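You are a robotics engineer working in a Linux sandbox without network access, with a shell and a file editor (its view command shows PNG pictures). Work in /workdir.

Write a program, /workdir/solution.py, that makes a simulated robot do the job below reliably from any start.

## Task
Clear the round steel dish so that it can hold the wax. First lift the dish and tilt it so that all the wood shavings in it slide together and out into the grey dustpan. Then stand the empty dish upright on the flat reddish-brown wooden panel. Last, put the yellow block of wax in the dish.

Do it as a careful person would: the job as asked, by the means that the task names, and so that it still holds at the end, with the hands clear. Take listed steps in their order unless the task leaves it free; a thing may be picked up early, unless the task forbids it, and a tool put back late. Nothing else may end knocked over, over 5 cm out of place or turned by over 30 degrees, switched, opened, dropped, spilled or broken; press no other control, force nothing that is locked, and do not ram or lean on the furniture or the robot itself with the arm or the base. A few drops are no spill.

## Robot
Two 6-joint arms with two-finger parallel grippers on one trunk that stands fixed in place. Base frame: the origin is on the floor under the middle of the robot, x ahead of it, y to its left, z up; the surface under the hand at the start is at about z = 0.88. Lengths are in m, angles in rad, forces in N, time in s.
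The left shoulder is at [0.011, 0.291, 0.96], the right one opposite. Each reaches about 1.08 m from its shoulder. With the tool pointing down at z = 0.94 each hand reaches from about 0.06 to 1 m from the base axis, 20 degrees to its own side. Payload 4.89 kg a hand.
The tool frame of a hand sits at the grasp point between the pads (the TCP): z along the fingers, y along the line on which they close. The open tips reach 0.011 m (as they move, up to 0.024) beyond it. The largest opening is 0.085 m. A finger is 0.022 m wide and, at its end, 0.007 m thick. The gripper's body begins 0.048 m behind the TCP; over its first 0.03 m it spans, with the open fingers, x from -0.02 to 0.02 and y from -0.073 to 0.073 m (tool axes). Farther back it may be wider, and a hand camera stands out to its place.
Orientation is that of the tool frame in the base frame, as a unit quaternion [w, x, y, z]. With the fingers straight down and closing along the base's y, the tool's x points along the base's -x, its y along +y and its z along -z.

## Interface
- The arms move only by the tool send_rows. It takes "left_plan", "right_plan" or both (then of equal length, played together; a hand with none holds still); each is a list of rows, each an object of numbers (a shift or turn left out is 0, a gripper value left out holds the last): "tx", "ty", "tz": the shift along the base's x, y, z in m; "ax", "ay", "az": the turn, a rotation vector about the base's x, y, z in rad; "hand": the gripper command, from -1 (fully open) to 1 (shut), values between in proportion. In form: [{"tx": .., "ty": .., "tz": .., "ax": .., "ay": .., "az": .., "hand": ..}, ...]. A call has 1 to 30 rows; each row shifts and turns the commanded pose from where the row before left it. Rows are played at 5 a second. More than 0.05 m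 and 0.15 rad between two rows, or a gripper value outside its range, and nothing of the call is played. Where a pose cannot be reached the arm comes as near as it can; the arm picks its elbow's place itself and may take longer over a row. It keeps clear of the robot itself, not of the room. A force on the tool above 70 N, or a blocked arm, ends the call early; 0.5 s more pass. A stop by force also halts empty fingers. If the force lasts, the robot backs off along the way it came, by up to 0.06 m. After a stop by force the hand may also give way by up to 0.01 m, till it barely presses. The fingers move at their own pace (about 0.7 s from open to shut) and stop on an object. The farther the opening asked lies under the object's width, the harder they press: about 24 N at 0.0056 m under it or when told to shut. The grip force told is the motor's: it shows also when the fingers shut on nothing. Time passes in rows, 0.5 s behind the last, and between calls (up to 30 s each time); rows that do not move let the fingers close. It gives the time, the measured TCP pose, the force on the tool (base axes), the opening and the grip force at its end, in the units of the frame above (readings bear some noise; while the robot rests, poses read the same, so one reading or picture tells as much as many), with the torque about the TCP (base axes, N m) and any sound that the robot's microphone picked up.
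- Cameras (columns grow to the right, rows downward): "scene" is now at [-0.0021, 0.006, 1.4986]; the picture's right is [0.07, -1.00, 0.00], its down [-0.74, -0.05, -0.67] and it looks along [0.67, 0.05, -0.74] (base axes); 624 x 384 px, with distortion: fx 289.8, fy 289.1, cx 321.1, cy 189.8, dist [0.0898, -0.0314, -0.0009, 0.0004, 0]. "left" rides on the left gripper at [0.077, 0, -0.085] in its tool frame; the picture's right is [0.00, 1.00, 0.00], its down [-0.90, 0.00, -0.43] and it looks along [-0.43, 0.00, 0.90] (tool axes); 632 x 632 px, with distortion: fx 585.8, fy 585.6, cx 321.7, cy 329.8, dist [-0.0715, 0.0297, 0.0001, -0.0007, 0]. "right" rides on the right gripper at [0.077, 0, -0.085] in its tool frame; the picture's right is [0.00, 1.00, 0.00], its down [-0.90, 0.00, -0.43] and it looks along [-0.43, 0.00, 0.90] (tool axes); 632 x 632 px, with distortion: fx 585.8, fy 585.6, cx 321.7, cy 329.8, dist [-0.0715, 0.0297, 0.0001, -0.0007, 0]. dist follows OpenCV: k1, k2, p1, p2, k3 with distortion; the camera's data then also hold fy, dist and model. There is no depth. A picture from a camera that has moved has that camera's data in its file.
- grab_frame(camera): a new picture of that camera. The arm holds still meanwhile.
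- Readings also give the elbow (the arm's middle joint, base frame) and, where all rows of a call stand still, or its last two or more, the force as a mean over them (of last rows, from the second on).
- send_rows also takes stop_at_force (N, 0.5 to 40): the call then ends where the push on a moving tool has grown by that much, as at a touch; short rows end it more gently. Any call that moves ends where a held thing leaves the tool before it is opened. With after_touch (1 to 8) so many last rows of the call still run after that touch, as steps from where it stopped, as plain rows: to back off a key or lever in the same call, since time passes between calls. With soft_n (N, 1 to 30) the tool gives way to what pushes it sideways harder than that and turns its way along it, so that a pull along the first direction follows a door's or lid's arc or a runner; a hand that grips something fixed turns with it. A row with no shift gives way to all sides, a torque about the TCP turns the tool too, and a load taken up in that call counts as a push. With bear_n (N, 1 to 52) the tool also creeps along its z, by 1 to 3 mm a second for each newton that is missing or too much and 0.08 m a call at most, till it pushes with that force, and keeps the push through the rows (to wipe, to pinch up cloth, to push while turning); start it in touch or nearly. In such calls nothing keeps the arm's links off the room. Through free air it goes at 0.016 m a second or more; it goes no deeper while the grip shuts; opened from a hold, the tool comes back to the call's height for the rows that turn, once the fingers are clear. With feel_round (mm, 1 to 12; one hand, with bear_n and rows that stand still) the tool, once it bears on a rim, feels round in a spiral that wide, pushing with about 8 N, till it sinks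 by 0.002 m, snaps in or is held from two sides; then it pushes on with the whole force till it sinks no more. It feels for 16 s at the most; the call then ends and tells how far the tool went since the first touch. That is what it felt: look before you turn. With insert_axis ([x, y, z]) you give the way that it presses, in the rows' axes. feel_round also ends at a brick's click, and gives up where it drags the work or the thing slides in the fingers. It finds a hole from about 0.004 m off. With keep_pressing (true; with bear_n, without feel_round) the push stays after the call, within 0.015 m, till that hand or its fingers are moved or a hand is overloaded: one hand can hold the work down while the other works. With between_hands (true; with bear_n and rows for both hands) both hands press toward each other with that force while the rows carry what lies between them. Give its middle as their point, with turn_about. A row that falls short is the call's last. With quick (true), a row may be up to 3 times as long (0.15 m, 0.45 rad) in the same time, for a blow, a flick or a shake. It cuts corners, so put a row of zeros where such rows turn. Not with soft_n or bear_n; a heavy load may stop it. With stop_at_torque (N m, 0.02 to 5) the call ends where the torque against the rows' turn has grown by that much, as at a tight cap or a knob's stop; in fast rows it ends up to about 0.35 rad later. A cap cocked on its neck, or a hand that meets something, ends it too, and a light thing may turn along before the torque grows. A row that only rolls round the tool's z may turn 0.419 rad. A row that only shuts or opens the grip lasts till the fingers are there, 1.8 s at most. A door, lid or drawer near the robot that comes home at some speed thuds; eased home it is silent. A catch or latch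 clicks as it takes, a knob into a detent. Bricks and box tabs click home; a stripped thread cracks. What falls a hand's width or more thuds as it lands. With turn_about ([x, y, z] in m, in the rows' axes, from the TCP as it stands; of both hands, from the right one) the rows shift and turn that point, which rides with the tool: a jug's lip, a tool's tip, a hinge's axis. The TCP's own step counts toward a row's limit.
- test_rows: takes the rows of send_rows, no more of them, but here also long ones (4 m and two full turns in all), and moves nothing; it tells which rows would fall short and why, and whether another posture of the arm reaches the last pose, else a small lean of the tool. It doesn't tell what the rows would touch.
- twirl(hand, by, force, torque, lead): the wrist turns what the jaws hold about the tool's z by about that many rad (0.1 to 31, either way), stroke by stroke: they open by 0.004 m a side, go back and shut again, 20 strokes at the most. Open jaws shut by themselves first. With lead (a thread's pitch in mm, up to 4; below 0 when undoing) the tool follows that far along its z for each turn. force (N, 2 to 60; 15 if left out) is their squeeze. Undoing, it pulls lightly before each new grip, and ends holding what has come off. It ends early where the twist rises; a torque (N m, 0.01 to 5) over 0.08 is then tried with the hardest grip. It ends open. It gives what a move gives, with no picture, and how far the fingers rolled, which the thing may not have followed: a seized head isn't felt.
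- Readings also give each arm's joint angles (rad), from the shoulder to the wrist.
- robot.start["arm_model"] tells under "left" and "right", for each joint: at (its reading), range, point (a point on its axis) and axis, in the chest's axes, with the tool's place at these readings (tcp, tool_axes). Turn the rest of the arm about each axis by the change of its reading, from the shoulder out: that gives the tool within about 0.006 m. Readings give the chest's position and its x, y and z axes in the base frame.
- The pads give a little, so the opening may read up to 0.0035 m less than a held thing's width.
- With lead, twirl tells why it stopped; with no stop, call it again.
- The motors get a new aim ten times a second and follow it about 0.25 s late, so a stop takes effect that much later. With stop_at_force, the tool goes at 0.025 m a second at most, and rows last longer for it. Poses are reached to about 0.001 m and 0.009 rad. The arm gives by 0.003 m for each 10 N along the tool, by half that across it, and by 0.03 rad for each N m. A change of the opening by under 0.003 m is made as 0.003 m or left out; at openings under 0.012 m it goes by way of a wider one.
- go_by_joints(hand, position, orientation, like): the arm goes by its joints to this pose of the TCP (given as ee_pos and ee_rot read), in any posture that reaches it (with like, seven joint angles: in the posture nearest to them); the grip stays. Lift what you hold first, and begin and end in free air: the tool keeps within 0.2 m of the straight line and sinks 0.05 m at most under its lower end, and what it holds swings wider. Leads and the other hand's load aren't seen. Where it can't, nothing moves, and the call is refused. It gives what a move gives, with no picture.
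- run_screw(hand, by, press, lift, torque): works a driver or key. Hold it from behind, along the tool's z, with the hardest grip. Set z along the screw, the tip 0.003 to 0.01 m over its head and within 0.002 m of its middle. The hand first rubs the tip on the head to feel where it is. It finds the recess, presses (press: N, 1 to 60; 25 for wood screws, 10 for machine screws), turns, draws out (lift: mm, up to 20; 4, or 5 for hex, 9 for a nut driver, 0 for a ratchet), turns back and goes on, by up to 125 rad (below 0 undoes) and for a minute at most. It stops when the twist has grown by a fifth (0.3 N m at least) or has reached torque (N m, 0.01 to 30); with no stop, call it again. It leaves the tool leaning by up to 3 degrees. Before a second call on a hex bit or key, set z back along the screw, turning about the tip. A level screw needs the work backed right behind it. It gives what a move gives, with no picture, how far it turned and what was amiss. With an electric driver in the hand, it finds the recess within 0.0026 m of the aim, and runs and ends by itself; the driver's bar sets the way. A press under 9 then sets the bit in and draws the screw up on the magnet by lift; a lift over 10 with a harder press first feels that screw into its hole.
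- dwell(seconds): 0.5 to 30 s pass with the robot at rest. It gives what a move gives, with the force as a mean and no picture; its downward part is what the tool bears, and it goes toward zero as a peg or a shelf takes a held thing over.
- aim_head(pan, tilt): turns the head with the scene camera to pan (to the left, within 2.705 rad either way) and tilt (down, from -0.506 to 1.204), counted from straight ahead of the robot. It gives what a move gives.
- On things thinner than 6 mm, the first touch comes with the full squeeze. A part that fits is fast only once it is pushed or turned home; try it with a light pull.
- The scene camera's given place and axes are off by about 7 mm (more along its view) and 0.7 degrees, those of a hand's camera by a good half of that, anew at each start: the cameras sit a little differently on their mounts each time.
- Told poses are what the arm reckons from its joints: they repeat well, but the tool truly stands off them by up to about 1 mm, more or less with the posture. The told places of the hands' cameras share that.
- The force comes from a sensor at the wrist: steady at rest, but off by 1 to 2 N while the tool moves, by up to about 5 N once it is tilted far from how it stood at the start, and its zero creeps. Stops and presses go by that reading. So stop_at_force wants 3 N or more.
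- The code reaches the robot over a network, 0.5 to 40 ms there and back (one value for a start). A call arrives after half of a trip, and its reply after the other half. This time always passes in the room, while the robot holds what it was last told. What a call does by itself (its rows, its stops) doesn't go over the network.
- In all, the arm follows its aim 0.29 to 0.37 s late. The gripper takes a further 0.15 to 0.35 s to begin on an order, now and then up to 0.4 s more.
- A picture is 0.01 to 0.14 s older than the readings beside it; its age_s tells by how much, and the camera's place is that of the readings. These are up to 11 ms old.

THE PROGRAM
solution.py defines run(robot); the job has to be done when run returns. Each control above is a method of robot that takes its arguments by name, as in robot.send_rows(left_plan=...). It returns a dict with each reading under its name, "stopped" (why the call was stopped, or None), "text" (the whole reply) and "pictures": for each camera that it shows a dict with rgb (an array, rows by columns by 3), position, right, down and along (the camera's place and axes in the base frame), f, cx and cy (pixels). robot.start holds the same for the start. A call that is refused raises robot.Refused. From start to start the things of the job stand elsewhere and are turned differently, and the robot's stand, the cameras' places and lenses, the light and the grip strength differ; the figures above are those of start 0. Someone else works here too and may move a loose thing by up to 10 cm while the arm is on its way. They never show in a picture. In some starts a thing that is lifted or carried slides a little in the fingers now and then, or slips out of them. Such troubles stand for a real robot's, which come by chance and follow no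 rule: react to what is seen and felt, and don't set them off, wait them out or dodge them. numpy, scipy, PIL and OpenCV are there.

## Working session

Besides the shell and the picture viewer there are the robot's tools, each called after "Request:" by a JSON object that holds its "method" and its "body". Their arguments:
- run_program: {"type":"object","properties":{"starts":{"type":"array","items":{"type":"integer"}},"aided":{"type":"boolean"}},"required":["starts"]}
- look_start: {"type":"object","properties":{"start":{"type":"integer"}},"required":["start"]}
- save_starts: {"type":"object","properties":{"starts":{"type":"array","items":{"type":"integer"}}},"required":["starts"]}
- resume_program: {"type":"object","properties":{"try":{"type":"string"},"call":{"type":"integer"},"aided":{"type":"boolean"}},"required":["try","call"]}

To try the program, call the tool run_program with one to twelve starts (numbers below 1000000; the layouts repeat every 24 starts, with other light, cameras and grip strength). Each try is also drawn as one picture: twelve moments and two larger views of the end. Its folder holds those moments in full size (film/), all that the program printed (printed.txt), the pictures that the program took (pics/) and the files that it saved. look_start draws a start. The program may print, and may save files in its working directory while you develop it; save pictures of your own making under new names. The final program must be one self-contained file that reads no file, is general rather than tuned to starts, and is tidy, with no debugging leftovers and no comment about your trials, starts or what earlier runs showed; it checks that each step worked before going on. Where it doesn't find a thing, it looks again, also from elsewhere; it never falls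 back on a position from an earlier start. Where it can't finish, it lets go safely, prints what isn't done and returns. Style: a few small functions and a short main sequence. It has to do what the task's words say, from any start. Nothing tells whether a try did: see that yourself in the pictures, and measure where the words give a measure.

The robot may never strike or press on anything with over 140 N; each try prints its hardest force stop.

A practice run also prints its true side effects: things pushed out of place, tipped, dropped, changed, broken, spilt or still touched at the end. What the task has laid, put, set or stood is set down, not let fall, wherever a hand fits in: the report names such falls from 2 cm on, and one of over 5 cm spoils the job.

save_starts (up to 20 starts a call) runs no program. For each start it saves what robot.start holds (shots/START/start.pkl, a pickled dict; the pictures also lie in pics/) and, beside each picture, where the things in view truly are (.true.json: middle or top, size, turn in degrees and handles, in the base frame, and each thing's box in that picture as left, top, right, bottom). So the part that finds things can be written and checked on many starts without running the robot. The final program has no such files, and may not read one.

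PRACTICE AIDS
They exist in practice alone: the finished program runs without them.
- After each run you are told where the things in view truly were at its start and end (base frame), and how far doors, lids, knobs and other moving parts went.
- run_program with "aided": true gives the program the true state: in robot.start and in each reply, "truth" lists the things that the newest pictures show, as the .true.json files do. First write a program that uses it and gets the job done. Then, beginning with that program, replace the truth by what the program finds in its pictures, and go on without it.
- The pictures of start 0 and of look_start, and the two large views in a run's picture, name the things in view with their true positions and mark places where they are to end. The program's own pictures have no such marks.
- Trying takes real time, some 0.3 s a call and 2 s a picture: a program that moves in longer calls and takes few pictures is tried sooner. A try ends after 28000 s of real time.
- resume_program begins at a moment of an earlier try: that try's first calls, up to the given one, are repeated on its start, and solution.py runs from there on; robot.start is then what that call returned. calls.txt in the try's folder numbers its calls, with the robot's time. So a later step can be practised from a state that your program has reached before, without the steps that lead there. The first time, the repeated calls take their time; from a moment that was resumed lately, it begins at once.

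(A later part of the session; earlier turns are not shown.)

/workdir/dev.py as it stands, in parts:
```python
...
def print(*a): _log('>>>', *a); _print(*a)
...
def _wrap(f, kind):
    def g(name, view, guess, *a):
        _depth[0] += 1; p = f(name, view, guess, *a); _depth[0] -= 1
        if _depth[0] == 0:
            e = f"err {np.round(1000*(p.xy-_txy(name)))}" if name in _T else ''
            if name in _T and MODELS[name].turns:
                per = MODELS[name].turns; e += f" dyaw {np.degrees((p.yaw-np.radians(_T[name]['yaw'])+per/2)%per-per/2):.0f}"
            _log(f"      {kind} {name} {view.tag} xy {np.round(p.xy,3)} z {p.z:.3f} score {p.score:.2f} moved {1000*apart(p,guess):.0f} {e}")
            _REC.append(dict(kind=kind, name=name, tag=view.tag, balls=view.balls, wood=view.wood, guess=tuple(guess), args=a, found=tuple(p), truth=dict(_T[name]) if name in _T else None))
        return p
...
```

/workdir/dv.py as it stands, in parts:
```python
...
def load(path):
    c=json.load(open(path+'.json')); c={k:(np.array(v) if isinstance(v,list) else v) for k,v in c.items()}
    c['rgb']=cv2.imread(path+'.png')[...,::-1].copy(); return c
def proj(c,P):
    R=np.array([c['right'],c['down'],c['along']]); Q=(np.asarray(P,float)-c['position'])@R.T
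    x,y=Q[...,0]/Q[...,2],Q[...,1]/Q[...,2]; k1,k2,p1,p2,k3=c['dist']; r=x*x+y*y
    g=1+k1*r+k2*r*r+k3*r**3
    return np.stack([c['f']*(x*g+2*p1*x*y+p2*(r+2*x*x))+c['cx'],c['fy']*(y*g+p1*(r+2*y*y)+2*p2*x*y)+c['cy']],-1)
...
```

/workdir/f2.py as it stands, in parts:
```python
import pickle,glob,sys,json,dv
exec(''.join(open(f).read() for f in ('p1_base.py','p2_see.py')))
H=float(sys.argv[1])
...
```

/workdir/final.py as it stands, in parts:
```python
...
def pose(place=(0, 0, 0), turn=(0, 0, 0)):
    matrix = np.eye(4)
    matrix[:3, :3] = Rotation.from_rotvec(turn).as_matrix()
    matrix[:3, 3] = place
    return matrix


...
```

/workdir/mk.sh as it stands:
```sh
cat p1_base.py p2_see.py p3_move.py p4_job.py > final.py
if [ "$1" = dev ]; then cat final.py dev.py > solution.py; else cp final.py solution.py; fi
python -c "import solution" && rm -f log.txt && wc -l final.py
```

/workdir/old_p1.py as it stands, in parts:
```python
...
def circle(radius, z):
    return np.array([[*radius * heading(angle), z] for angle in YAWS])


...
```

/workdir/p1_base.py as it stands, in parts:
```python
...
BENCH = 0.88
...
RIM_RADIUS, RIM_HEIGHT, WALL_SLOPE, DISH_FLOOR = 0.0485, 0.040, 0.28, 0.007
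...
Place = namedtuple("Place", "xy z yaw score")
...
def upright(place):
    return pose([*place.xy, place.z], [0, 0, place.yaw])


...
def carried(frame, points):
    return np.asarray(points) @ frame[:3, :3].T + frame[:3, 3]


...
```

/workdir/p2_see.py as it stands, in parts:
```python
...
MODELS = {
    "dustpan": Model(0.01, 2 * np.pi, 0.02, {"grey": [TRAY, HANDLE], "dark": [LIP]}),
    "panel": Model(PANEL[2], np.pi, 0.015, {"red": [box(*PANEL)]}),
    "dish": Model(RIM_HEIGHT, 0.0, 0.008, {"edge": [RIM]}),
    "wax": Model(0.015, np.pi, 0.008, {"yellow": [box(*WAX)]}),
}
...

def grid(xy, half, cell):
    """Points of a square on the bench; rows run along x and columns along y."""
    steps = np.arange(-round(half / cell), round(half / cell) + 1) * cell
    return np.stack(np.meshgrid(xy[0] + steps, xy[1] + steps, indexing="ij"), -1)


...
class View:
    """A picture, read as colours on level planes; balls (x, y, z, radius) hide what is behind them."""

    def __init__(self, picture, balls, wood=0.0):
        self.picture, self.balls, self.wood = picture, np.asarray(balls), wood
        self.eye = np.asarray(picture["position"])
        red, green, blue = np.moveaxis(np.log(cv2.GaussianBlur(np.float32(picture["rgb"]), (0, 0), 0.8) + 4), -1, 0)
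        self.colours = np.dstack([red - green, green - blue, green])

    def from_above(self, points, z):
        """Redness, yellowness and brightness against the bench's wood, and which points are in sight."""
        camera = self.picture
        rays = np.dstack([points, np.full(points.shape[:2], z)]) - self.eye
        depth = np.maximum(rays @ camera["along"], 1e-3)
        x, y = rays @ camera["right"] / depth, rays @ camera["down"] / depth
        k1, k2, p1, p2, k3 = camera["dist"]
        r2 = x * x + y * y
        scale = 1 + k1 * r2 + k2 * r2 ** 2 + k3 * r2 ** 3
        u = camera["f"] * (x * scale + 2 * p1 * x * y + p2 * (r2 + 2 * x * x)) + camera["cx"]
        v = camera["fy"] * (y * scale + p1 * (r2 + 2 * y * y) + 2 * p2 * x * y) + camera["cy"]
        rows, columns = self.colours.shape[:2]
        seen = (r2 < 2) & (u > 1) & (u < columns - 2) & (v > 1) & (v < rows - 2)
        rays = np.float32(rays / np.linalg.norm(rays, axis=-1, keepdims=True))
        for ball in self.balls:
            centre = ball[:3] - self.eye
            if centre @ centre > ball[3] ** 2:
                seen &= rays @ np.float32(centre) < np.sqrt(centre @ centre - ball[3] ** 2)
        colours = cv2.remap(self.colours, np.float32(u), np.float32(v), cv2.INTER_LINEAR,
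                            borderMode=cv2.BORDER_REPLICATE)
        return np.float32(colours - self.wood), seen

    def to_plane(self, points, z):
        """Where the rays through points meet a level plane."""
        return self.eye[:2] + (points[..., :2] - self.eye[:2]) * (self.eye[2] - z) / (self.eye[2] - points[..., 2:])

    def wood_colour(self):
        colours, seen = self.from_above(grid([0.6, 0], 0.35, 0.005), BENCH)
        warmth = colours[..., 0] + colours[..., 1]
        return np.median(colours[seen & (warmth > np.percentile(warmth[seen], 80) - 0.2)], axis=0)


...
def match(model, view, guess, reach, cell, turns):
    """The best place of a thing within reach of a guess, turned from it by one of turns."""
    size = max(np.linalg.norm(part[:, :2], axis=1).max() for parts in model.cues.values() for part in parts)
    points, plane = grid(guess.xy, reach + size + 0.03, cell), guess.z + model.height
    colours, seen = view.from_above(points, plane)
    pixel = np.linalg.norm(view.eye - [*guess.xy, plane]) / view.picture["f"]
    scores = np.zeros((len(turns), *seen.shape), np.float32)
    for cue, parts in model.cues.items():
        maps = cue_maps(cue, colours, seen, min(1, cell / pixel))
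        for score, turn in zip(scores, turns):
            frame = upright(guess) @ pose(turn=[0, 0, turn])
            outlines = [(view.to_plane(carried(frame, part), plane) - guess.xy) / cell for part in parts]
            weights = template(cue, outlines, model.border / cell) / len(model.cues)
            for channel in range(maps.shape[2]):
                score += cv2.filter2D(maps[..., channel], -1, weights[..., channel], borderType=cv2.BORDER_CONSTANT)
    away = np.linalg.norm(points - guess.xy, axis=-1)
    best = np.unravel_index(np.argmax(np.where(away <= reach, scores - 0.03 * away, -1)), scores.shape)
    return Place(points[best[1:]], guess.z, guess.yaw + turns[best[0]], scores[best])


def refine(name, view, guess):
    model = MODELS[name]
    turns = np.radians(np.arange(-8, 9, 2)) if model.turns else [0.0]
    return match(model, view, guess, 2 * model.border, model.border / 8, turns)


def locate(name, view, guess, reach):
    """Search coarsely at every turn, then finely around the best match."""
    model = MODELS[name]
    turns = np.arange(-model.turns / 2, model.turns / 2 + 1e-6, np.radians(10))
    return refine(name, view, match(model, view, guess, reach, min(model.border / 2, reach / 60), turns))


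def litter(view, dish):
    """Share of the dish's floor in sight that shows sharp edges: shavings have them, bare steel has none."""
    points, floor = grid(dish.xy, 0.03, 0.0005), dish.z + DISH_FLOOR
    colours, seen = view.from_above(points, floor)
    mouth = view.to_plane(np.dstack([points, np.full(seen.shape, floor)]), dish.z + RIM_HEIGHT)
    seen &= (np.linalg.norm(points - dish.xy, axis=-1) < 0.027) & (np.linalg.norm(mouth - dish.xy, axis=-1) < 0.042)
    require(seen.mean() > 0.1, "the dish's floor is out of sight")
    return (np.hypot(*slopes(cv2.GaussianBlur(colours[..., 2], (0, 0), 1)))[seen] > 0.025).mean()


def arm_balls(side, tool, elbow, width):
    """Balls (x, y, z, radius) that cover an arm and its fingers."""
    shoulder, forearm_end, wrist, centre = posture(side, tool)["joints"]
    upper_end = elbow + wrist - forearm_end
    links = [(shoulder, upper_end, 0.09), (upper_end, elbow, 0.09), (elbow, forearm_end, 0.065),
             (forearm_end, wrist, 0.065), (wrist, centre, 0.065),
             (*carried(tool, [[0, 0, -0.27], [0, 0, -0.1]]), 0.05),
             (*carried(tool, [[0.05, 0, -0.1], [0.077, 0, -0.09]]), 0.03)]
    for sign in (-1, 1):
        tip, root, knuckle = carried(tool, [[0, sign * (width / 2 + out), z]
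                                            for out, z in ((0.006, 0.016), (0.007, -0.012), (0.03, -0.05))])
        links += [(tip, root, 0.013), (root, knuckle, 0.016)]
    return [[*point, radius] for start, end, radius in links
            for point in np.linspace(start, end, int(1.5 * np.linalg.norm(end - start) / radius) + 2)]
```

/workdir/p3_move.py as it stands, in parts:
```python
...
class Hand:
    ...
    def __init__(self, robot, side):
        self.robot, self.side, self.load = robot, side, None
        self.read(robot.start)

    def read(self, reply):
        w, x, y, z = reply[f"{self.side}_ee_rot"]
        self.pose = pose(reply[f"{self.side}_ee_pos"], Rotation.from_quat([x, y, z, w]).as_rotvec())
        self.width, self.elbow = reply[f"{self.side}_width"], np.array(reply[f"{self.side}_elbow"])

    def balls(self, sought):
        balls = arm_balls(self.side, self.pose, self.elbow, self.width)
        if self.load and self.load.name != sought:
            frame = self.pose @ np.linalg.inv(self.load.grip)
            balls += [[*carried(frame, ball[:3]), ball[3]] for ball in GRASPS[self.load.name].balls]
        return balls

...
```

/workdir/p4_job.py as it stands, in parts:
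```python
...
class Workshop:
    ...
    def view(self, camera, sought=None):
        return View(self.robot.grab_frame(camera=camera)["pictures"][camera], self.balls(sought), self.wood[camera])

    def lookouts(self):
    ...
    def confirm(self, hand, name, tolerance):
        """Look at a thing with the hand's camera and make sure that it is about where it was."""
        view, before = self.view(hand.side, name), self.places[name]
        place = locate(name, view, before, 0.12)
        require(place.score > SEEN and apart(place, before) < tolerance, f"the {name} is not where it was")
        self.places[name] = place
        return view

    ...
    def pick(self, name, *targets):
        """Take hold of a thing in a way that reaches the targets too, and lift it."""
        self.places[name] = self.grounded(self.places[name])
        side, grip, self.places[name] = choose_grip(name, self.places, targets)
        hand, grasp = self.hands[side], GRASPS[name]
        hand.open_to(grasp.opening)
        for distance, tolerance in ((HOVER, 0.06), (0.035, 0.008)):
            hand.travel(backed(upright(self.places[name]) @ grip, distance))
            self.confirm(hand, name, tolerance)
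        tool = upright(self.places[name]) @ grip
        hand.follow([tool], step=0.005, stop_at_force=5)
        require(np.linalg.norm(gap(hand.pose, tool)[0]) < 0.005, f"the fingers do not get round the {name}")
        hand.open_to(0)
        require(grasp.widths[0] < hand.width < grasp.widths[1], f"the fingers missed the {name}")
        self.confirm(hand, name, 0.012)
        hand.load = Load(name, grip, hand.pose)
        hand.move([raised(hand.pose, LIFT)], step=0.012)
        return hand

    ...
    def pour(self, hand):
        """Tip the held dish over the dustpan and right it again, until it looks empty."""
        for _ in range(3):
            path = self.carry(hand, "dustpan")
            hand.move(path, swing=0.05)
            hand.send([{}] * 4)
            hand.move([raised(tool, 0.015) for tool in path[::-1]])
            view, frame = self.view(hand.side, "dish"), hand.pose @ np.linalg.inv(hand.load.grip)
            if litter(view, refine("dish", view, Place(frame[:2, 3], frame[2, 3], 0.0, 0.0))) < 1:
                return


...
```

```bash
cd /workdir && python - <<'E'
s=open('p2_see.py').read()
a=s.index('    def from_above'); b=s.index('        depth = np.maximum')
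s=s[:a]+'''    def colours_at(self, points):
        """Redness, yellowness and brightness against the bench's wood, and which of the points are in sight."""
        camera, rays = self.picture, points - self.eye
'''+s[b:]
s=s.replace('"""A picture, read as colours on level planes; balls (x, y, z, radius) hide what is behind them."""','"""A picture, read as colours at points in space; balls (x, y, z, radius) hide what is behind them."""')
s=s.replace('''    def __init__(self, picture, balls, wood=0.0):
        self.picture, self.balls, self.wood = picture, np.asarray(balls), wood
        self.eye = np.asarray(picture["position"])
''','''    def __init__(self, picture, balls, wood=0.0, shift=0.0):
        self.picture, self.balls, self.wood = picture, np.asarray(balls), wood
        self.eye = np.asarray(picture["position"]) + shift
''')
s=s.replace('''def grid(xy, half, cell):
    """Points of a square on the bench; rows run along x and columns along y."""
    steps = np.arange(-round(half / cell), round(half / cell) + 1) * cell
    return np.stack(np.meshgrid(xy[0] + steps, xy[1] + steps, indexing="ij"), -1)
''','''def grid(xy, z, half, cell):
    """Points of a level square, with rows along x and columns along y, and how far each is from the middle."""
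    x, y = np.mgrid[-round(half / cell):round(half / cell) + 1, -round(half / cell):round(half / cell) + 1] * cell
    return np.dstack([xy[0] + x, xy[1] + y, z + 0 * x]), np.hypot(x, y)
''')
s=s.replace("self.from_above(grid([0.6, 0], 0.35, 0.005), BENCH)","self.colours_at(grid([0.6, 0], BENCH, 0.35, 0.005)[0])")
s=s.replace('''    points, plane = grid(guess.xy, reach + size + 0.03, cell), guess.z + model.height
    colours, seen = view.from_above(points, plane)
''','''    plane = guess.z + model.height
    points, away = grid(guess.xy, plane, reach + size + 0.03, cell)
    colours, seen = view.colours_at(points)
''')
s=s.replace('''    away = np.linalg.norm(points - guess.xy, axis=-1)
''','').replace("Place(points[best[1:]], ","Place(points[best[1:]][:2], ")
s=s.replace('''    points, floor = grid(dish.xy, 0.03, 0.0005), dish.z + DISH_FLOOR
    colours, seen = view.from_above(points, floor)
    mouth = view.to_plane(np.dstack([points, np.full(seen.shape, floor)]), dish.z + RIM_HEIGHT)
    seen &= (np.linalg.norm(points - dish.xy, axis=-1) < 0.027) & (np.linalg.norm(mouth - dish.xy, axis=-1) < 0.042)
''','''    points, away = grid(dish.xy, dish.z + DISH_FLOOR, 0.03, 0.0005)
    colours, seen = view.colours_at(points)
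    seen &= (away < 0.027) & (np.linalg.norm(view.to_plane(points, dish.z + RIM_HEIGHT) - dish.xy, axis=-1) < 0.042)
''')
s=s.replace('def arm_balls','''def camera_shift(view, tool, width):
    """How far a hand's camera sits from its told place, in tool axes, by the dark outline of the open fingertips."""
    pad = [(x, 0.011) for x in np.linspace(-0.005, 0.006, 6)] + [(-0.011, z) for z in np.linspace(-0.008, 0.004, 6)]
    marks = np.array([[x, sign * width / 2, z, 0, -sign, 0] for sign in (-1, 1) for x, z in pad]
                     + [[0.0097, sign * (width / 2 + y), 0.0097, 1, 0, 0] for sign in (-1, 1) for y in (0.001, 0.002, 0.004, 0.006)])
    shift = np.zeros(3)
    for step in (0.001, 0.0003):
        shifts = shift + step * np.mgrid[-12:13, -12:13, -12:13].reshape(3, -1).T
        outside, inside = [view.colours_at(carried(tool, marks[:, :3] + way * marks[:, 3:] - shifts[:, None]))[0][..., 2]
                           for way in (step, -step)]
        score=np.tanh((outside - inside) / 0.3).mean(axis=1)
        shift = shifts[np.argmax(score)]
    return shift, score.max()


def arm_balls''')
open('p2_see.py','w').write(s)
E
cat > f5.py <<'E'
import pickle,glob,sys,json,dv,time
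exec(''.join(open(f).read() for f in ('p1_base.py','p2_see.py')))
np.set_printoptions(precision=2,suppress=True,linewidth=200)
def toolof(P):
    y=P['right']; z=0.9035*P['along']-0.4286*P['down']; z/=np.linalg.norm(z); x=np.cross(y,z); T=np.eye(4); T[:3,:3]=np.c_[x,y,z]; T[:3,3]=P['position']-T[:3,:3]@[0.077,0,-0.085]; return T
if __name__=='__main__':
  R=[]; t0=time.time(); ims=[]
  for f in sorted(glob.glob('shots/*/pics/000_[lr]*.png'))+sorted(glob.glob('runs/006*/pics/000_[lr]*.png')):
    P=dv.load(f[:-4]); T=toolof(P); d,sc=camera_shift(View(P,[]),T,0.0852); R.append([*d*1000,sc])
    P['position']=P['position']+T[:3,:3]@d; im=np.uint8(255*(P['rgb'][...,::-1]/255.)**0.6).copy()
    for sg in (-1,1):
        for u in dv.proj(P,carried(T,[[.0097,sg*.0426,.0097],[.0097,sg*.05,.0097],[0,sg*.0426,.011],[-.011,sg*.0426,.004],[-.011,sg*.0426,-.008]])): cv2.circle(im,tuple(np.int32(u+.5)),3,(0,0,255),-1)
    ims.append(cv2.resize(np.hstack([im[390:632,0:170],im[390:632,462:632]]),None,fx=.55,fy=.55,interpolation=cv2.INTER_AREA))
  cv2.imwrite('v.png',np.vstack([np.hstack(ims[i:i+8]) for i in range(0,56,8)]))
  R=np.array(R); print('mean',R.mean(0),'sd',R.std(0),'min',R.min(0),'max',R.max(0),(time.time()-t0)/len(R))
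  for run in sorted(glob.glob('runs/006_*')):
    rec=pickle.load(open(run+'/rec.pkl','rb')); out=[]
    for c in ('left','right'):
        P=dv.load(run+f'/pics/000_{c}'); d,sc=camera_shift(View(P,[]),toolof(P),0.0852)
        files=sorted(glob.glob(run+f'/pics/*_{c}.png'))[1:]; rs=[r for r in rec if r['tag'][1]==c]
        for f,r in list(zip(files,rs)):
            if r['found'][3]<0.33: continue
            P=dv.load(f[:-4]); p=locate('dish',View(P,r['balls'],r['wood'],toolof(P)[:3,:3]@d),Place(*r['guess']),0.12); t=np.array(r['truth']['centre'][:2])
            out.append(f"{np.round(1000*(p.xy-t))}{p.score:.2f}")
        if rs: print(run,c,d*1000,' '.join(out[:8]))
E
python f5.py
```

```text
mean [-0.23  0.64 -0.24  0.88] sd [3.34 2.78 3.57 0.07] min [-8.6  -5.4  -8.1   0.72] max [8.   7.6  7.   0.99] 0.3284791622843061
runs/006_start24 left [-2.  -4.6 -1. ] [ 2. -1.]0.73 [2. 0.]0.57 [2. 0.]0.83 [1. 1.]0.51 [ 1. -1.]0.81 [-1.  0.]0.58 [1. 0.]0.86 [-3.  4.]0.50
runs/006_start27 left [3.2 6.  1.8] [-1. -0.]0.87 [-2.  1.]0.56 [ 0. -1.]0.86 [0. 0.]0.69 [ 0. -1.]0.87 [ 0. -0.]0.68 [-1. -0.]0.88 [-2.  1.]0.57
runs/006_start30 left [-8.6 -2.3  7. ] [-1. -1.]0.87 [-1. -1.]0.50 [-1. -1.]0.86 [-1. -1.]0.49 [-1. -1.]0.87 [-2.  0.]0.51 [-2.  1.]0.88 [0. 0.]0.50
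runs/006_start32 right [-0.6  1.3  1. ] [ 0. -1.]0.85 [ 1. -1.]0.53 [-1. -1.]0.88 [ 1. -1.]0.54 [ 0. -1.]0.89 [ 1. -1.]0.53 [ 0. -1.]0.90 [ 0. -1.]0.54
```

View /workdir/v.png

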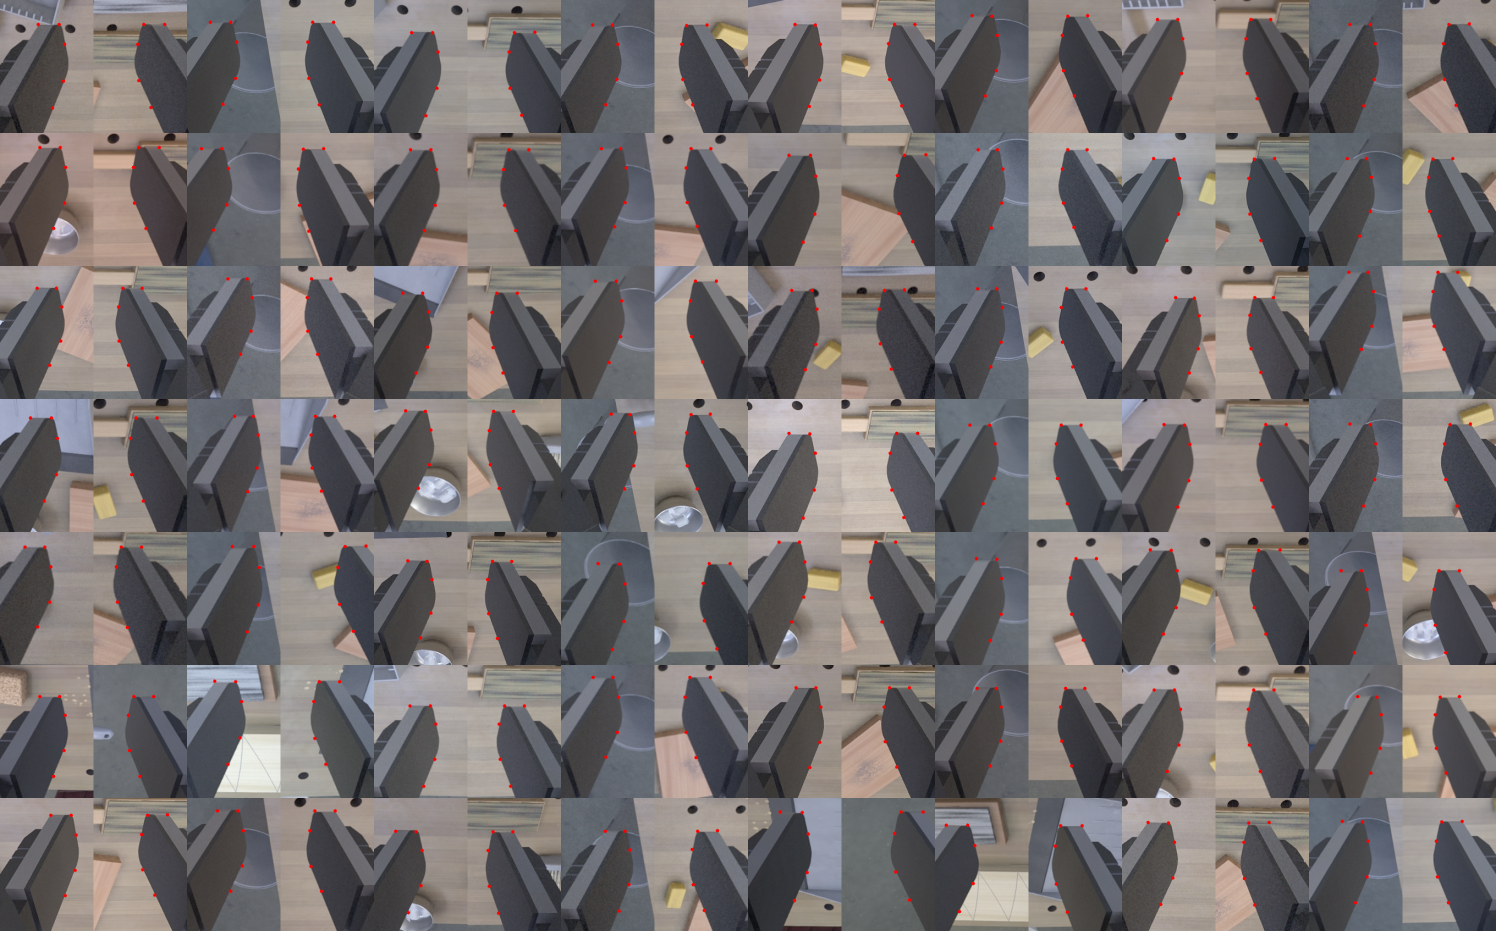

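```bash
cd /workdir && python - <<'E'
s=open('p2_see.py').read()
a=s.index('def camera_shift'); b=s.index('def arm_balls')
s=s[:a]+'''def camera_shift(view, tool, width):
    """How far a hand's camera sits from its told place, in tool axes, by the dark outline of the open fingertips."""
    marks = np.array([[x, 0, 0.011, 0, -1, 0] for x in np.linspace(-0.005, 0.006, 6)]      # point, way out
                     + [[-0.011, 0, z, 0, -1, 0] for z in np.linspace(-0.008, 0.004, 6)]
                     + [[0.0097, y, 0.0097, 1, 0, 0] for y in (0.001, 0.002, 0.004, 0.006)]) + [0, width / 2, 0, 0, 0, 0]
    points, ways = np.hsplit(np.vstack([marks, marks * [1, -1, 1, 1, -1, 1]]), 2)
    shift = np.zeros(3)
    for step in (0.001, 0.0003):
        shifts = shift + step * np.mgrid[-12:13, -12:13, -12:13].reshape(3, -1).T
        outside, inside = [view.colours_at(carried(tool, points + out * ways - shifts[:, None]))[0][..., 2]
                           for out in (step, -step)]
        shift = shifts[np.argmax(np.tanh((outside - inside) / 0.3).sum(axis=1))]
    return shift


'''+s[b:]
open('p2_see.py','w').write(s)
s=open('p3_move.py').read()
s=s.replace('''        self.read(robot.start)
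''','''        self.read(robot.start)
        self.camera_shift = camera_shift(View(robot.start["pictures"][side]), self.pose, self.width)
''')
open('p3_move.py','w').write(s)
s=open('p2_see.py').read()
s=s.replace("def __init__(self, picture, balls, wood","def __init__(self, picture, balls=(), wood")
open('p2_see.py','w').write(s)
s=open('p4_job.py').read()
s=s.replace('''        return View(self.robot.grab_frame(camera=camera)["pictures"][camera], self.balls(sought), self.wood[camera])
''','''        picture, hand = self.robot.grab_frame(camera=camera)["pictures"][camera], self.hands.get(camera)
        return View(picture, self.balls(sought), self.wood[camera], hand.pose[:3, :3] @ hand.camera_shift if hand else 0)
''')
s=s.replace('''        self.confirm(hand, name, 0.012)
''','''        if name == "wax":
            self.confirm(hand, name, 0.012)
''')
s=s.replace('refine("dish", view, Place(frame[:2, 3], frame[2, 3], 0.0, 0.0))','Place(frame[:2, 3], frame[2, 3], 0.0, 0.0)')
open('p4_job.py','w').write(s)
s=open('dev.py').read()
s=s.replace("wood=view.wood,","wood=view.wood, eye=view.eye,")
open('dev.py','w').write(s)
E
sh mk.sh dev
```

```text
600 final.py
```

Request:
{"method": "run_program", "body": {"starts": [24,27,30,32], "aided": true}}

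```text
start 24: the program ran to its end; ended at 88 s after 47 calls; force stops 0; side effects: none; picture: runs/007_start24/film.png
truly, at the start (base frame, m): steel oil dish middle [0.821, -0.253, 0.9], turned -53.0 degrees; dustpan middle [0.513, -0.141, 0.912], turned 159.0 degrees; wood shaving middle [0.825, -0.27, 0.896], turned -53.0 degrees; wood shaving middle [0.81, -0.245, 0.893], turned -51.0 degrees; wood shaving middle [0.843, -0.238, 0.895], turned -53.0 degrees; cherry panel middle [0.871, 0.247, 0.889], turned -99.0 degrees; beeswax block middle [0.538, 0.22, 0.891], turned 76.0 degrees; sanding block middle [0.56, 0.11, 0.895], turned -100.0 degrees; diamond sharpening stone middle [0.55, 0.4, 0.893], turned -179.0 degrees; short pine board middle [0.373, 0.42, 0.89], turned 180.0 degrees
truly, at the end (base frame, m): steel oil dish middle [0.879, 0.252, 0.918], turned -29.0 degrees; dustpan middle [0.513, -0.141, 0.912], turned 159.0 degrees; wood shaving middle [0.455, -0.116, 0.892], turned 72.0 degrees; wood shaving middle [0.474, -0.148, 0.89], turned 22.0 degrees; wood shaving middle [0.501, -0.184, 0.893], turned 94.0 degrees; cherry panel middle [0.871, 0.247, 0.889], turned -99.0 degrees; beeswax block middle [0.879, 0.252, 0.916], turned 81.0 degrees
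Done: the shavings are poured out, and the dish stands on the panel with the wax in it.

start 27: the program ran to its end; ended at 231 s after 116 calls; force stops 0; side effects: none; picture: runs/007_start27/film.png
truly, at the start (base frame, m): steel oil dish middle [0.892, -0.152, 0.9], turned -3.0 degrees; dustpan middle [0.431, -0.21, 0.912], turned 2.0 degrees; wood shaving middle [0.907, -0.16, 0.896], turned -3.0 degrees; wood shaving middle [0.878, -0.155, 0.893], turned -1.0 degrees; wood shaving middle [0.894, -0.126, 0.895], turned -3.0 degrees; cherry panel middle [0.882, 0.163, 0.889], turned 176.0 degrees; beeswax block middle [0.807, 0.005, 0.891], turned -5.0 degrees
truly, at the end (base frame, m): steel oil dish middle [0.907, -0.158, 0.9], turned 3.0 degrees; dustpan middle [0.431, -0.21, 0.912], turned 2.0 degrees; wood shaving middle [0.927, -0.16, 0.895], turned 7.0 degrees; wood shaving middle [0.901, -0.163, 0.894], turned -8.0 degrees; wood shaving middle [0.912, -0.138, 0.895], turned -9.0 degrees; cherry panel middle [0.882, 0.163, 0.889], turned 176.0 degrees; beeswax block middle [0.807, 0.005, 0.891], turned -5.0 degrees
clear_dish: the dustpan is out of sight
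clear_dish: the dustpan is out of sight
clear_dish: the dustpan is out of sight
clear_dish: the dustpan is out of sight
clear_dish: the dustpan is out of sight
clear_dish: the dustpan is out of sight
Not done: the dish does not stand empty on the panel, and the wax is not in it.

start 30: the program ran to its end; ended at 76 s after 67 calls; force stops 0; side effects: none; picture: runs/007_start30/film.png
truly, at the start (base frame, m): steel oil dish middle [0.491, 0.234, 0.9], turned -125.0 degrees; dustpan middle [0.713, 0.28, 0.912], turned -93.0 degrees; wood shaving middle [0.477, 0.225, 0.896], turned -125.0 degrees; wood shaving middle [0.496, 0.247, 0.893], turned -123.0 degrees; wood shaving middle [0.513, 0.218, 0.895], turned -125.0 degrees; cherry panel middle [0.271, -0.233, 0.889], turned -95.0 degrees; beeswax block middle [0.35, 0.083, 0.891], turned 52.0 degrees
truly, at the end (base frame, m): steel oil dish middle [0.597, 0.131, 0.908], turned -101.0 degrees; dustpan middle [0.713, 0.28, 0.912], turned -93.0 degrees; wood shaving middle [0.76, 0.262, 0.892], turned 167.0 degrees; wood shaving middle [0.714, 0.285, 0.89], turned -89.0 degrees; wood shaving middle [0.727, 0.261, 0.893], turned 11.0 degrees; cherry panel middle [0.271, -0.233, 0.889], turned -95.0 degrees; beeswax block middle [0.35, 0.083, 0.891], turned 52.0 degrees
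clear_dish: the dish's floor is out of sight
clear_dish: the dustpan is nowhere to be seen
clear_dish: the dustpan is nowhere to be seen
clear_dish: the dustpan is nowhere to be seen
clear_dish: the dustpan is nowhere to be seen
clear_dish: the dustpan is nowhere to be seen
Not done: the dish does not stand empty on the panel, and the wax is not in it.

start 32: the program ran to its end; ended at 226 s after 116 calls; force stops 0; side effects: none; picture: runs/007_start32/film.png
truly, at the start (base frame, m): steel oil dish middle [0.866, -0.338, 0.9], turned 22.0 degrees; dustpan middle [0.389, -0.264, 0.912], turned 44.0 degrees; wood shaving middle [0.883, -0.338, 0.896], turned 22.0 degrees; wood shaving middle [0.855, -0.347, 0.893], turned 24.0 degrees; wood shaving middle [0.856, -0.313, 0.895], turned 22.0 degrees; cherry panel middle [0.831, 0.284, 0.889], turned -131.0 degrees; beeswax block middle [0.64, 0.098, 0.891], turned 107.0 degrees; sanding block middle [0.51, 0.06, 0.895], turned -100.0 degrees
truly, at the end (base frame, m): steel oil dish middle [0.92, -0.342, 0.9], turned 90.0 degrees; dustpan middle [0.389, -0.264, 0.912], turned 44.0 degrees; wood shaving middle [0.914, -0.337, 0.895], turned 101.0 degrees; wood shaving middle [0.936, -0.359, 0.893], turned 122.0 degrees; wood shaving middle [0.905, -0.361, 0.895], turned 165.0 degrees; cherry panel middle [0.831, 0.284, 0.889], turned -131.0 degrees; beeswax block middle [0.64, 0.098, 0.891], turned 107.0 degrees
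clear_dish: the dustpan is out of sight
clear_dish: the dustpan is out of sight
clear_dish: the dustpan is out of sight
clear_dish: the dustpan is out of sight
clear_dish: the dustpan is out of sight
clear_dish: the dustpan is out of sight
Not done: the dish does not stand empty on the panel, and the wax is not in it.
```

```bash
cd /workdir && sed -n '20,200p' runs/007_start24/log.txt | grep -v grab_frame | cut -c1-190; echo; sed -n '20,62p' runs/007_start30/log.txt | grep -v grab_frame| cut -c1-190; grep -h "dustpan (" runs/007_start{27,32}/log.txt | sed -n '2,3p;20,21p'
```

```text
 10 t=17.5 l n=1 [0.7742, -0.2459, 0.9232] w=0.0063 F=[2.1, 0.1, -0.9] hand=1.00
        T dish [0.821, -0.257, 0.902] yaw -58.0 tilt 2
 11 t=19.8 l n=8 [0.7739, -0.2459, 1.0084] w=0.0063 F=[2.1, -0.1, -2.3]
        T dish [0.821, -0.258, 0.987] yaw -58.0 tilt 2
 12 t=22.9 l n=12 [0.4998, -0.0283, 1.0082] w=0.0063 F=[3.2, -1.7, -2.5]
        T dish [0.525, -0.07, 0.987] yaw -104.0 tilt 2
      locate dustpan (13, 'scene') xy [ 0.492 -0.128] z 0.880 score 0.80 moved 0 err [12.  1.] dyaw 1
      refine dustpan (14, 'left') xy [ 0.482 -0.125] z 0.880 score 0.46 moved 10 err [2. 3.] dyaw -1
 15 t=30.5 l n=30 [0.4679, -0.0826, 0.9805] w=0.0063 F=[-2.1, 2.5, 0.7]
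        T dish [0.513, -0.089, 0.954] yaw -59.0 tilt 81
 16 t=33.8 l n=13 [0.4469, -0.1186, 1.0296] w=0.0063 F=[-2.2, 3.7, 0.1]
        T dish [0.498, -0.114, 1.018] yaw 27.0 tilt 118
 17 t=35.2 l n=4 [0.4467, -0.1186, 1.0293] w=0.0063 F=[-1.9, 3.5, 0.2]
 18 t=41.7 l n=29 [0.4992, -0.0289, 1.023] w=0.0063 F=[2.9, -1.4, -2.1]
        T dish [0.524, -0.071, 1.002] yaw -104.0 tilt 2
      litter (19, 'left') 0.025 shavings(pan) [(0.028, -0.003, 0.892), (-0.001, 0.021, 0.89), (-0.039, 0.044, 0.893)]
 20 t=45.4 l n=15 [0.8336, 0.2404, 1.0152] w=0.0063 F=[0.8, 0.3, -1.1]
        T dish [0.88, 0.253, 0.994] yaw -28.0 tilt 2
      locate panel (21, 'scene') xy [0.876 0.257] z 0.880 score 0.78 moved 2 err [ 5. 10.] dyaw -1
      refine panel (22, 'left') xy [0.876 0.244] z 0.880 score 0.29 moved 13 err [ 5. -3.] dyaw -1
 23 t=47.1 l n=4 [0.8299, 0.2396, 0.966] w=0.0063 F=[1.2, 0.8, -0.8]
        T dish [0.877, 0.252, 0.945] yaw -29.0 tilt 2
 24 t=50.9 l n=18 [0.8319, 0.2393, 0.9411] w=0.0063 F=[1.1, 0.3, -0.3] STOP stopped in row 16 (left hand): the force on the tool changed by as much as was asked; the commanded pose now lies 
        T dish [0.879, 0.252, 0.92] yaw -29.0 tilt 2
 25 t=52.1 l n=1 [0.8319, 0.2393, 0.9411] w=0.0189 F=[0.6, 0.2, -0.6] hand=0.55
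        T dish [0.878, 0.252, 0.918] yaw -29.0 tilt 0
 26 t=54.2 l n=7 [0.7807, 0.2918, 1.036] w=0.0189 F=[1.2, 0.6, -0.6]
      locate dish (27, 'left') xy [0.878 0.251] z 0.898 score 0.90 moved 6 err [ 0. -1.]
      refine panel (27, 'left') xy [0.871 0.246] z 0.880 score 0.45 moved 13 err [-0. -1.] dyaw -1
      litter (27, 'left') 0.000 shavings(pan) [(0.028, -0.003, 0.892), (-0.001, 0.021, 0.89), (-0.039, 0.044, 0.893)]
 28 t=59.4 l n=22 [0.3, 0.2849, 1.4409] w=0.0189 F=[0.4, 0.4, 0.0]
      locate wax (29, 'scene') xy [0.545 0.224] z 0.880 score 0.77 moved 236 err [7. 4.] dyaw -2
      GRIP wax left lean 0 cam -0.00 yaw 74
 30 t=61.1 l n=1 [0.3001, 0.2849, 1.4411] w=0.0521 F=[-0.1, 0.4, -0.3] hand=-0.22
 31 t=64.3 l n=13 [0.544, 0.2239, 1.0262] w=0.0521 F=[-0.5, 0.4, 0.3]
      locate wax (32, 'left') xy [0.538 0.218] z 0.880 score 0.91 moved 9 err [ 0. -2.] dyaw 0
 33 t=65.7 l n=3 [0.5383, 0.2181, 0.9423] w=0.0521 F=[0.0, 0.4, -0.2]
      locate wax (34, 'left') xy [0.538 0.219] z 0.880 score 0.86 moved 1 err [ 0. -1.] dyaw 0
 35 t=68.1 l n=8 [0.5385, 0.2182, 0.9063] w=0.0521 F=[0.3, 0.0, 0.2]
 36 t=69.5 l n=1 [0.5385, 0.2182, 0.9065] w=0.0319 F=[-0.4, 0.5, 0.0] hand=1.00
      locate wax (37, 'left') xy [0.542 0.22 ] z 0.880 score 0.44 moved 4 err [3. 0.] dyaw -5
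 38 t=71.9 l n=8 [0.5383, 0.2184, 0.9919] w=0.0319 F=[0.0, 0.2, -0.9]
        T wax [0.539, 0.22, 0.976] yaw 77.0 tilt 0
 39 t=75.0 l n=12 [0.8778, 0.2506, 1.0075] w=0.0319 F=[-0.2, 0.3, -0.5]
        T wax [0.878, 0.252, 0.992] yaw 80.0 tilt 0
      locate dish (40, 'left') xy [0.878 0.25 ] z 0.898 score 0.62 moved 1 err [ 0. -2.]
 41 t=76.5 l n=4 [0.8782, 0.2498, 0.9574] w=0.0319 F=[-0.4, 0.4, -0.3]
        T wax [0.878, 0.252, 0.942] yaw 80.0 tilt 0
 42 t=80.1 l n=18 [0.8781, 0.2499, 0.9316] w=0.0319 F=[-0.2, 0.4, 0.9] STOP stopped in row 15 (left hand): the force on the tool changed by as much as was asked; the commanded pose now lies 
        T wax [0.879, 0.252, 0.916] yaw 81.0 tilt 0
 43 t=81.4 l n=1 [0.8782, 0.2499, 0.9316] w=0.0447 F=[0.2, 0.3, -0.2] hand=-0.06
 44 t=83.4 l n=7 [0.8784, 0.2508, 1.0511] w=0.0447 F=[-0.4, 0.1, -0.3]
      locate dish (45, 'left') xy [0.878 0.252] z 0.898 score 0.95 moved 2 err [-1. -0.]
      locate wax (46, 'left') xy [0.878 0.252] z 0.905 score 0.85 moved 0 err [-1. -0.] dyaw -1
 47 t=87.9 l n=18 [0.3004, 0.287, 1.4398] w=0.0447 F=[0.0, 0.8, -0.2]
>>> Done: the shavings are poured out, and the dish stands on the panel with the wax in it.

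 10 t=15.9 l n=1 [0.4733, 0.1892, 0.9236] w=0.0059 F=[-0.5, -1.0, 2.0] hand=1.00
        T dish [0.495, 0.232, 0.902] yaw -132.0 tilt 2
 11 t=18.2 l n=8 [0.4737, 0.1892, 1.0086] w=0.0059 F=[-0.8, -0.7, 1.3]
        T dish [0.495, 0.232, 0.986] yaw -131.0 tilt 2
 12 t=20.5 l n=8 [0.6963, 0.1451, 1.0086] w=0.0059 F=[-0.2, 1.0, -0.9]
        T dish [0.675, 0.189, 0.987] yaw -79.0 tilt 2
      locate dustpan (13, 'scene') xy [0.702 0.248] z 0.880 score 0.65 moved 0 err [-9.  2.] dyaw -1
      refine dustpan (14, 'left') xy [0.715 0.245] z 0.880 score 0.25 moved 13 err [ 4. -0.] dyaw 1
 15 t=28.1 l n=30 [0.7273, 0.2034, 0.9856] w=0.0059 F=[6.3, -0.6, 1.1]
        T dish [0.685, 0.206, 0.954] yaw -39.0 tilt 82
 16 t=31.4 l n=13 [0.7473, 0.2439, 0.9934] w=0.0056 F=[10.7, -0.5, 0.5]
        T dish [0.698, 0.231, 0.976] yaw 1.0 tilt 116
 17 t=32.9 l n=4 [0.7473, 0.2439, 0.9932] w=0.0056 F=[10.7, -0.3, 0.4]
 18 t=39.3 l n=29 [0.6973, 0.1449, 1.0243] w=0.0056 F=[0.0, -0.1, -0.5]
        T dish [0.677, 0.189, 1.002] yaw -78.0 tilt 2
>>> clear_dish: the dish's floor is out of sight
 20 t=40.3 l n=1 [0.6973, 0.1449, 1.0437] w=0.0056 F=[-0.1, 0.5, -0.1]
        T dish [0.677, 0.189, 1.022] yaw -78.0 tilt 2
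 21 t=42.4 l n=8 [0.5057, 0.183, 1.014] w=0.0 F=[-0.3, -0.5, 1.7] STOP stopped in row 7 (left hand): the held thing left the tool; the commanded pose is now the measured one
        T dish [0.597, 0.131, 0.908] yaw -101.0 tilt 14
 22 t=45.7 l n=13 [0.2993, 0.2855, 1.4397] w=0.0 F=[0.4, 0.6, 0.7]
      locate panel (23, 'scene') xy [ 0.266 -0.231] z 0.880 score 0.84 moved 423 err [-5.  2.] dyaw 1
      locate dustpan (23, 'scene') xy [0.7   0.245] z 0.880 score 0.57 moved 258 err [-11.  -0.] dyaw 3
      locate dish (23, 'scene') xy [0.597 0.131] z 0.880 score 0.68 moved 133 err [0. 0.]
      locate dustpan (24, 'right') xy [1.032 0.038] z 0.880 score 0.24 moved 414 err [ 321. -208.] dyaw 17
      locate dustpan (25, 'left') xy [0.305 0.545] z 0.880 score 0.36 moved 629 err [-406.  300.] dyaw 3
 26 aim_head {'pan': -0.5, 'tilt': 0.8}
      locate dustpan (27, 'scene') xy [0.702 0.245] z 0.880 score 0.59 moved 259 err [-9. -0.] dyaw 3
 28 aim_head {'pan': 0.5, 'tilt': 0.8}
      locate dustpan (29, 'scene') xy [0.7   0.242] z 0.880 score 0.56 moved 255 err [-11.  -3.] dyaw 3
 30 aim_head {'pan': 0.0, 'tilt': 0.8}
      locate dustpan (31, 'scene') xy [0.7   0.242] z 0.880 score 0.57 moved 255 err [-11.  -3.] dyaw 3
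>>> clear_dish: the dustpan is nowhere to be seen
      locate dustpan (13, 'scene') xy [ 0.522 -0.198] z 0.880 score 0.14 moved 63 err [57. 11.] dyaw -178
      refine dustpan (14, 'left') xy [ 0.518 -0.165] z 0.880 score 0.11 moved 33 err [52. 44.] dyaw -178
      locate dustpan (13, 'scene') xy [ 0.532 -0.103] z 0.880 score 0.17 moved 186 err [118. 137.] dyaw 88
      refine dustpan (14, 'right') xy [ 0.492 -0.103] z 0.880 score 0.00 moved 40 err [ 78. 137.] dyaw 96
```

```bash
cd /workdir && cat > show.py <<'E'
import sys,glob,pickle,cv2,numpy as np,dv
exec(''.join(open(f).read() for f in ('p1_base.py','p2_see.py')))
def recs(run):
    rec=pickle.load(open(f'runs/{run}/rec.pkl','rb')); files=[f for f in sorted(glob.glob(f'runs/{run}/pics/*.png')) if '/000_' not in f]
    calls=[int(l.split()[0]) for l in open(f'runs/{run}/log.txt') if 'grab_frame' in l]
    for r in rec: r['file']=files[calls.index(r['tag'][0])]
    return rec
def viewof(r):
    P=dv.load(r['file'][:-4]); P['position']=r['eye']; return View(P,r['balls'],r['wood'])
def draw(r,mask=True):
    v=viewof(r); P=v.picture; im=np.uint8(255*(P['rgb'][...,::-1]/255.)**0.8).copy()
    if mask:
        ov=im.copy()
        for b in r['balls']:
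            d=(b[:3]-P['position'])@P['along']
            if d>0.02 and np.linalg.norm(b[:3]-P['position'])<3*d: cv2.circle(ov,tuple(np.int32(dv.proj(P,b[:3]))),int(P['f']*b[3]/d),(255,0,255),-1)
        im=cv2.addWeighted(im,0.85,ov,0.15,0)
    p=Place(*r['found'])
    for parts in MODELS[r['name']].cues.values():
        for part in parts: cv2.polylines(im,[cv2.convexHull(np.int32(np.clip(dv.proj(P,carried(upright(p),part)),-3000,3000)))],True,(0,255,0),1)
    n=400; im=cv2.resize(im,None,fx=n/im.shape[1],fy=n/im.shape[1],interpolation=cv2.INTER_AREA); c=np.zeros((n,n,3),np.uint8); c[:im.shape[0]]=im
    cv2.putText(c,f"{r['file'].split('/')[1][4:]} {r['tag'][0]} {r['name']} {r.get('value',p.score):.3f}",(3,14),0,0.5,(0,255,255),1); return c
def sheet(ims,k=4):
    while len(ims)%k: ims.append(np.zeros_like(ims[0]))
    cv2.imwrite('v.png',np.vstack([np.hstack(ims[i:i+k]) for i in range(0,len(ims),k)]))
if __name__=='__main__':
    ims=[]
    for a in sys.argv[1:]:
        run,calls=a.split(':'); R=recs(run)
        for c in calls.split(','): ims.append(draw([r for r in R if r['tag'][0]==int(c)][-1]))
    sheet(ims)
E
python show.py 007_start27:13,14 007_start32:13,14 007_start30:13,14,23,25 007_start24:14,19,22,40; grep -n "" runs/007_start30/calls.txt | sed -n 15,24p | cut -c1-250
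```

```text
15:15 28.1 s send_rows
16:16 31.4 s send_rows
17:17 32.9 s send_rows
18:18 39.3 s send_rows
19:19 39.4 s grab_frame
20:20 40.3 s send_rows
21:21 42.4 s send_rows
22:22 45.7 s send_rows
23:23 45.7 s grab_frame
24:24 46.1 s grab_frame
```

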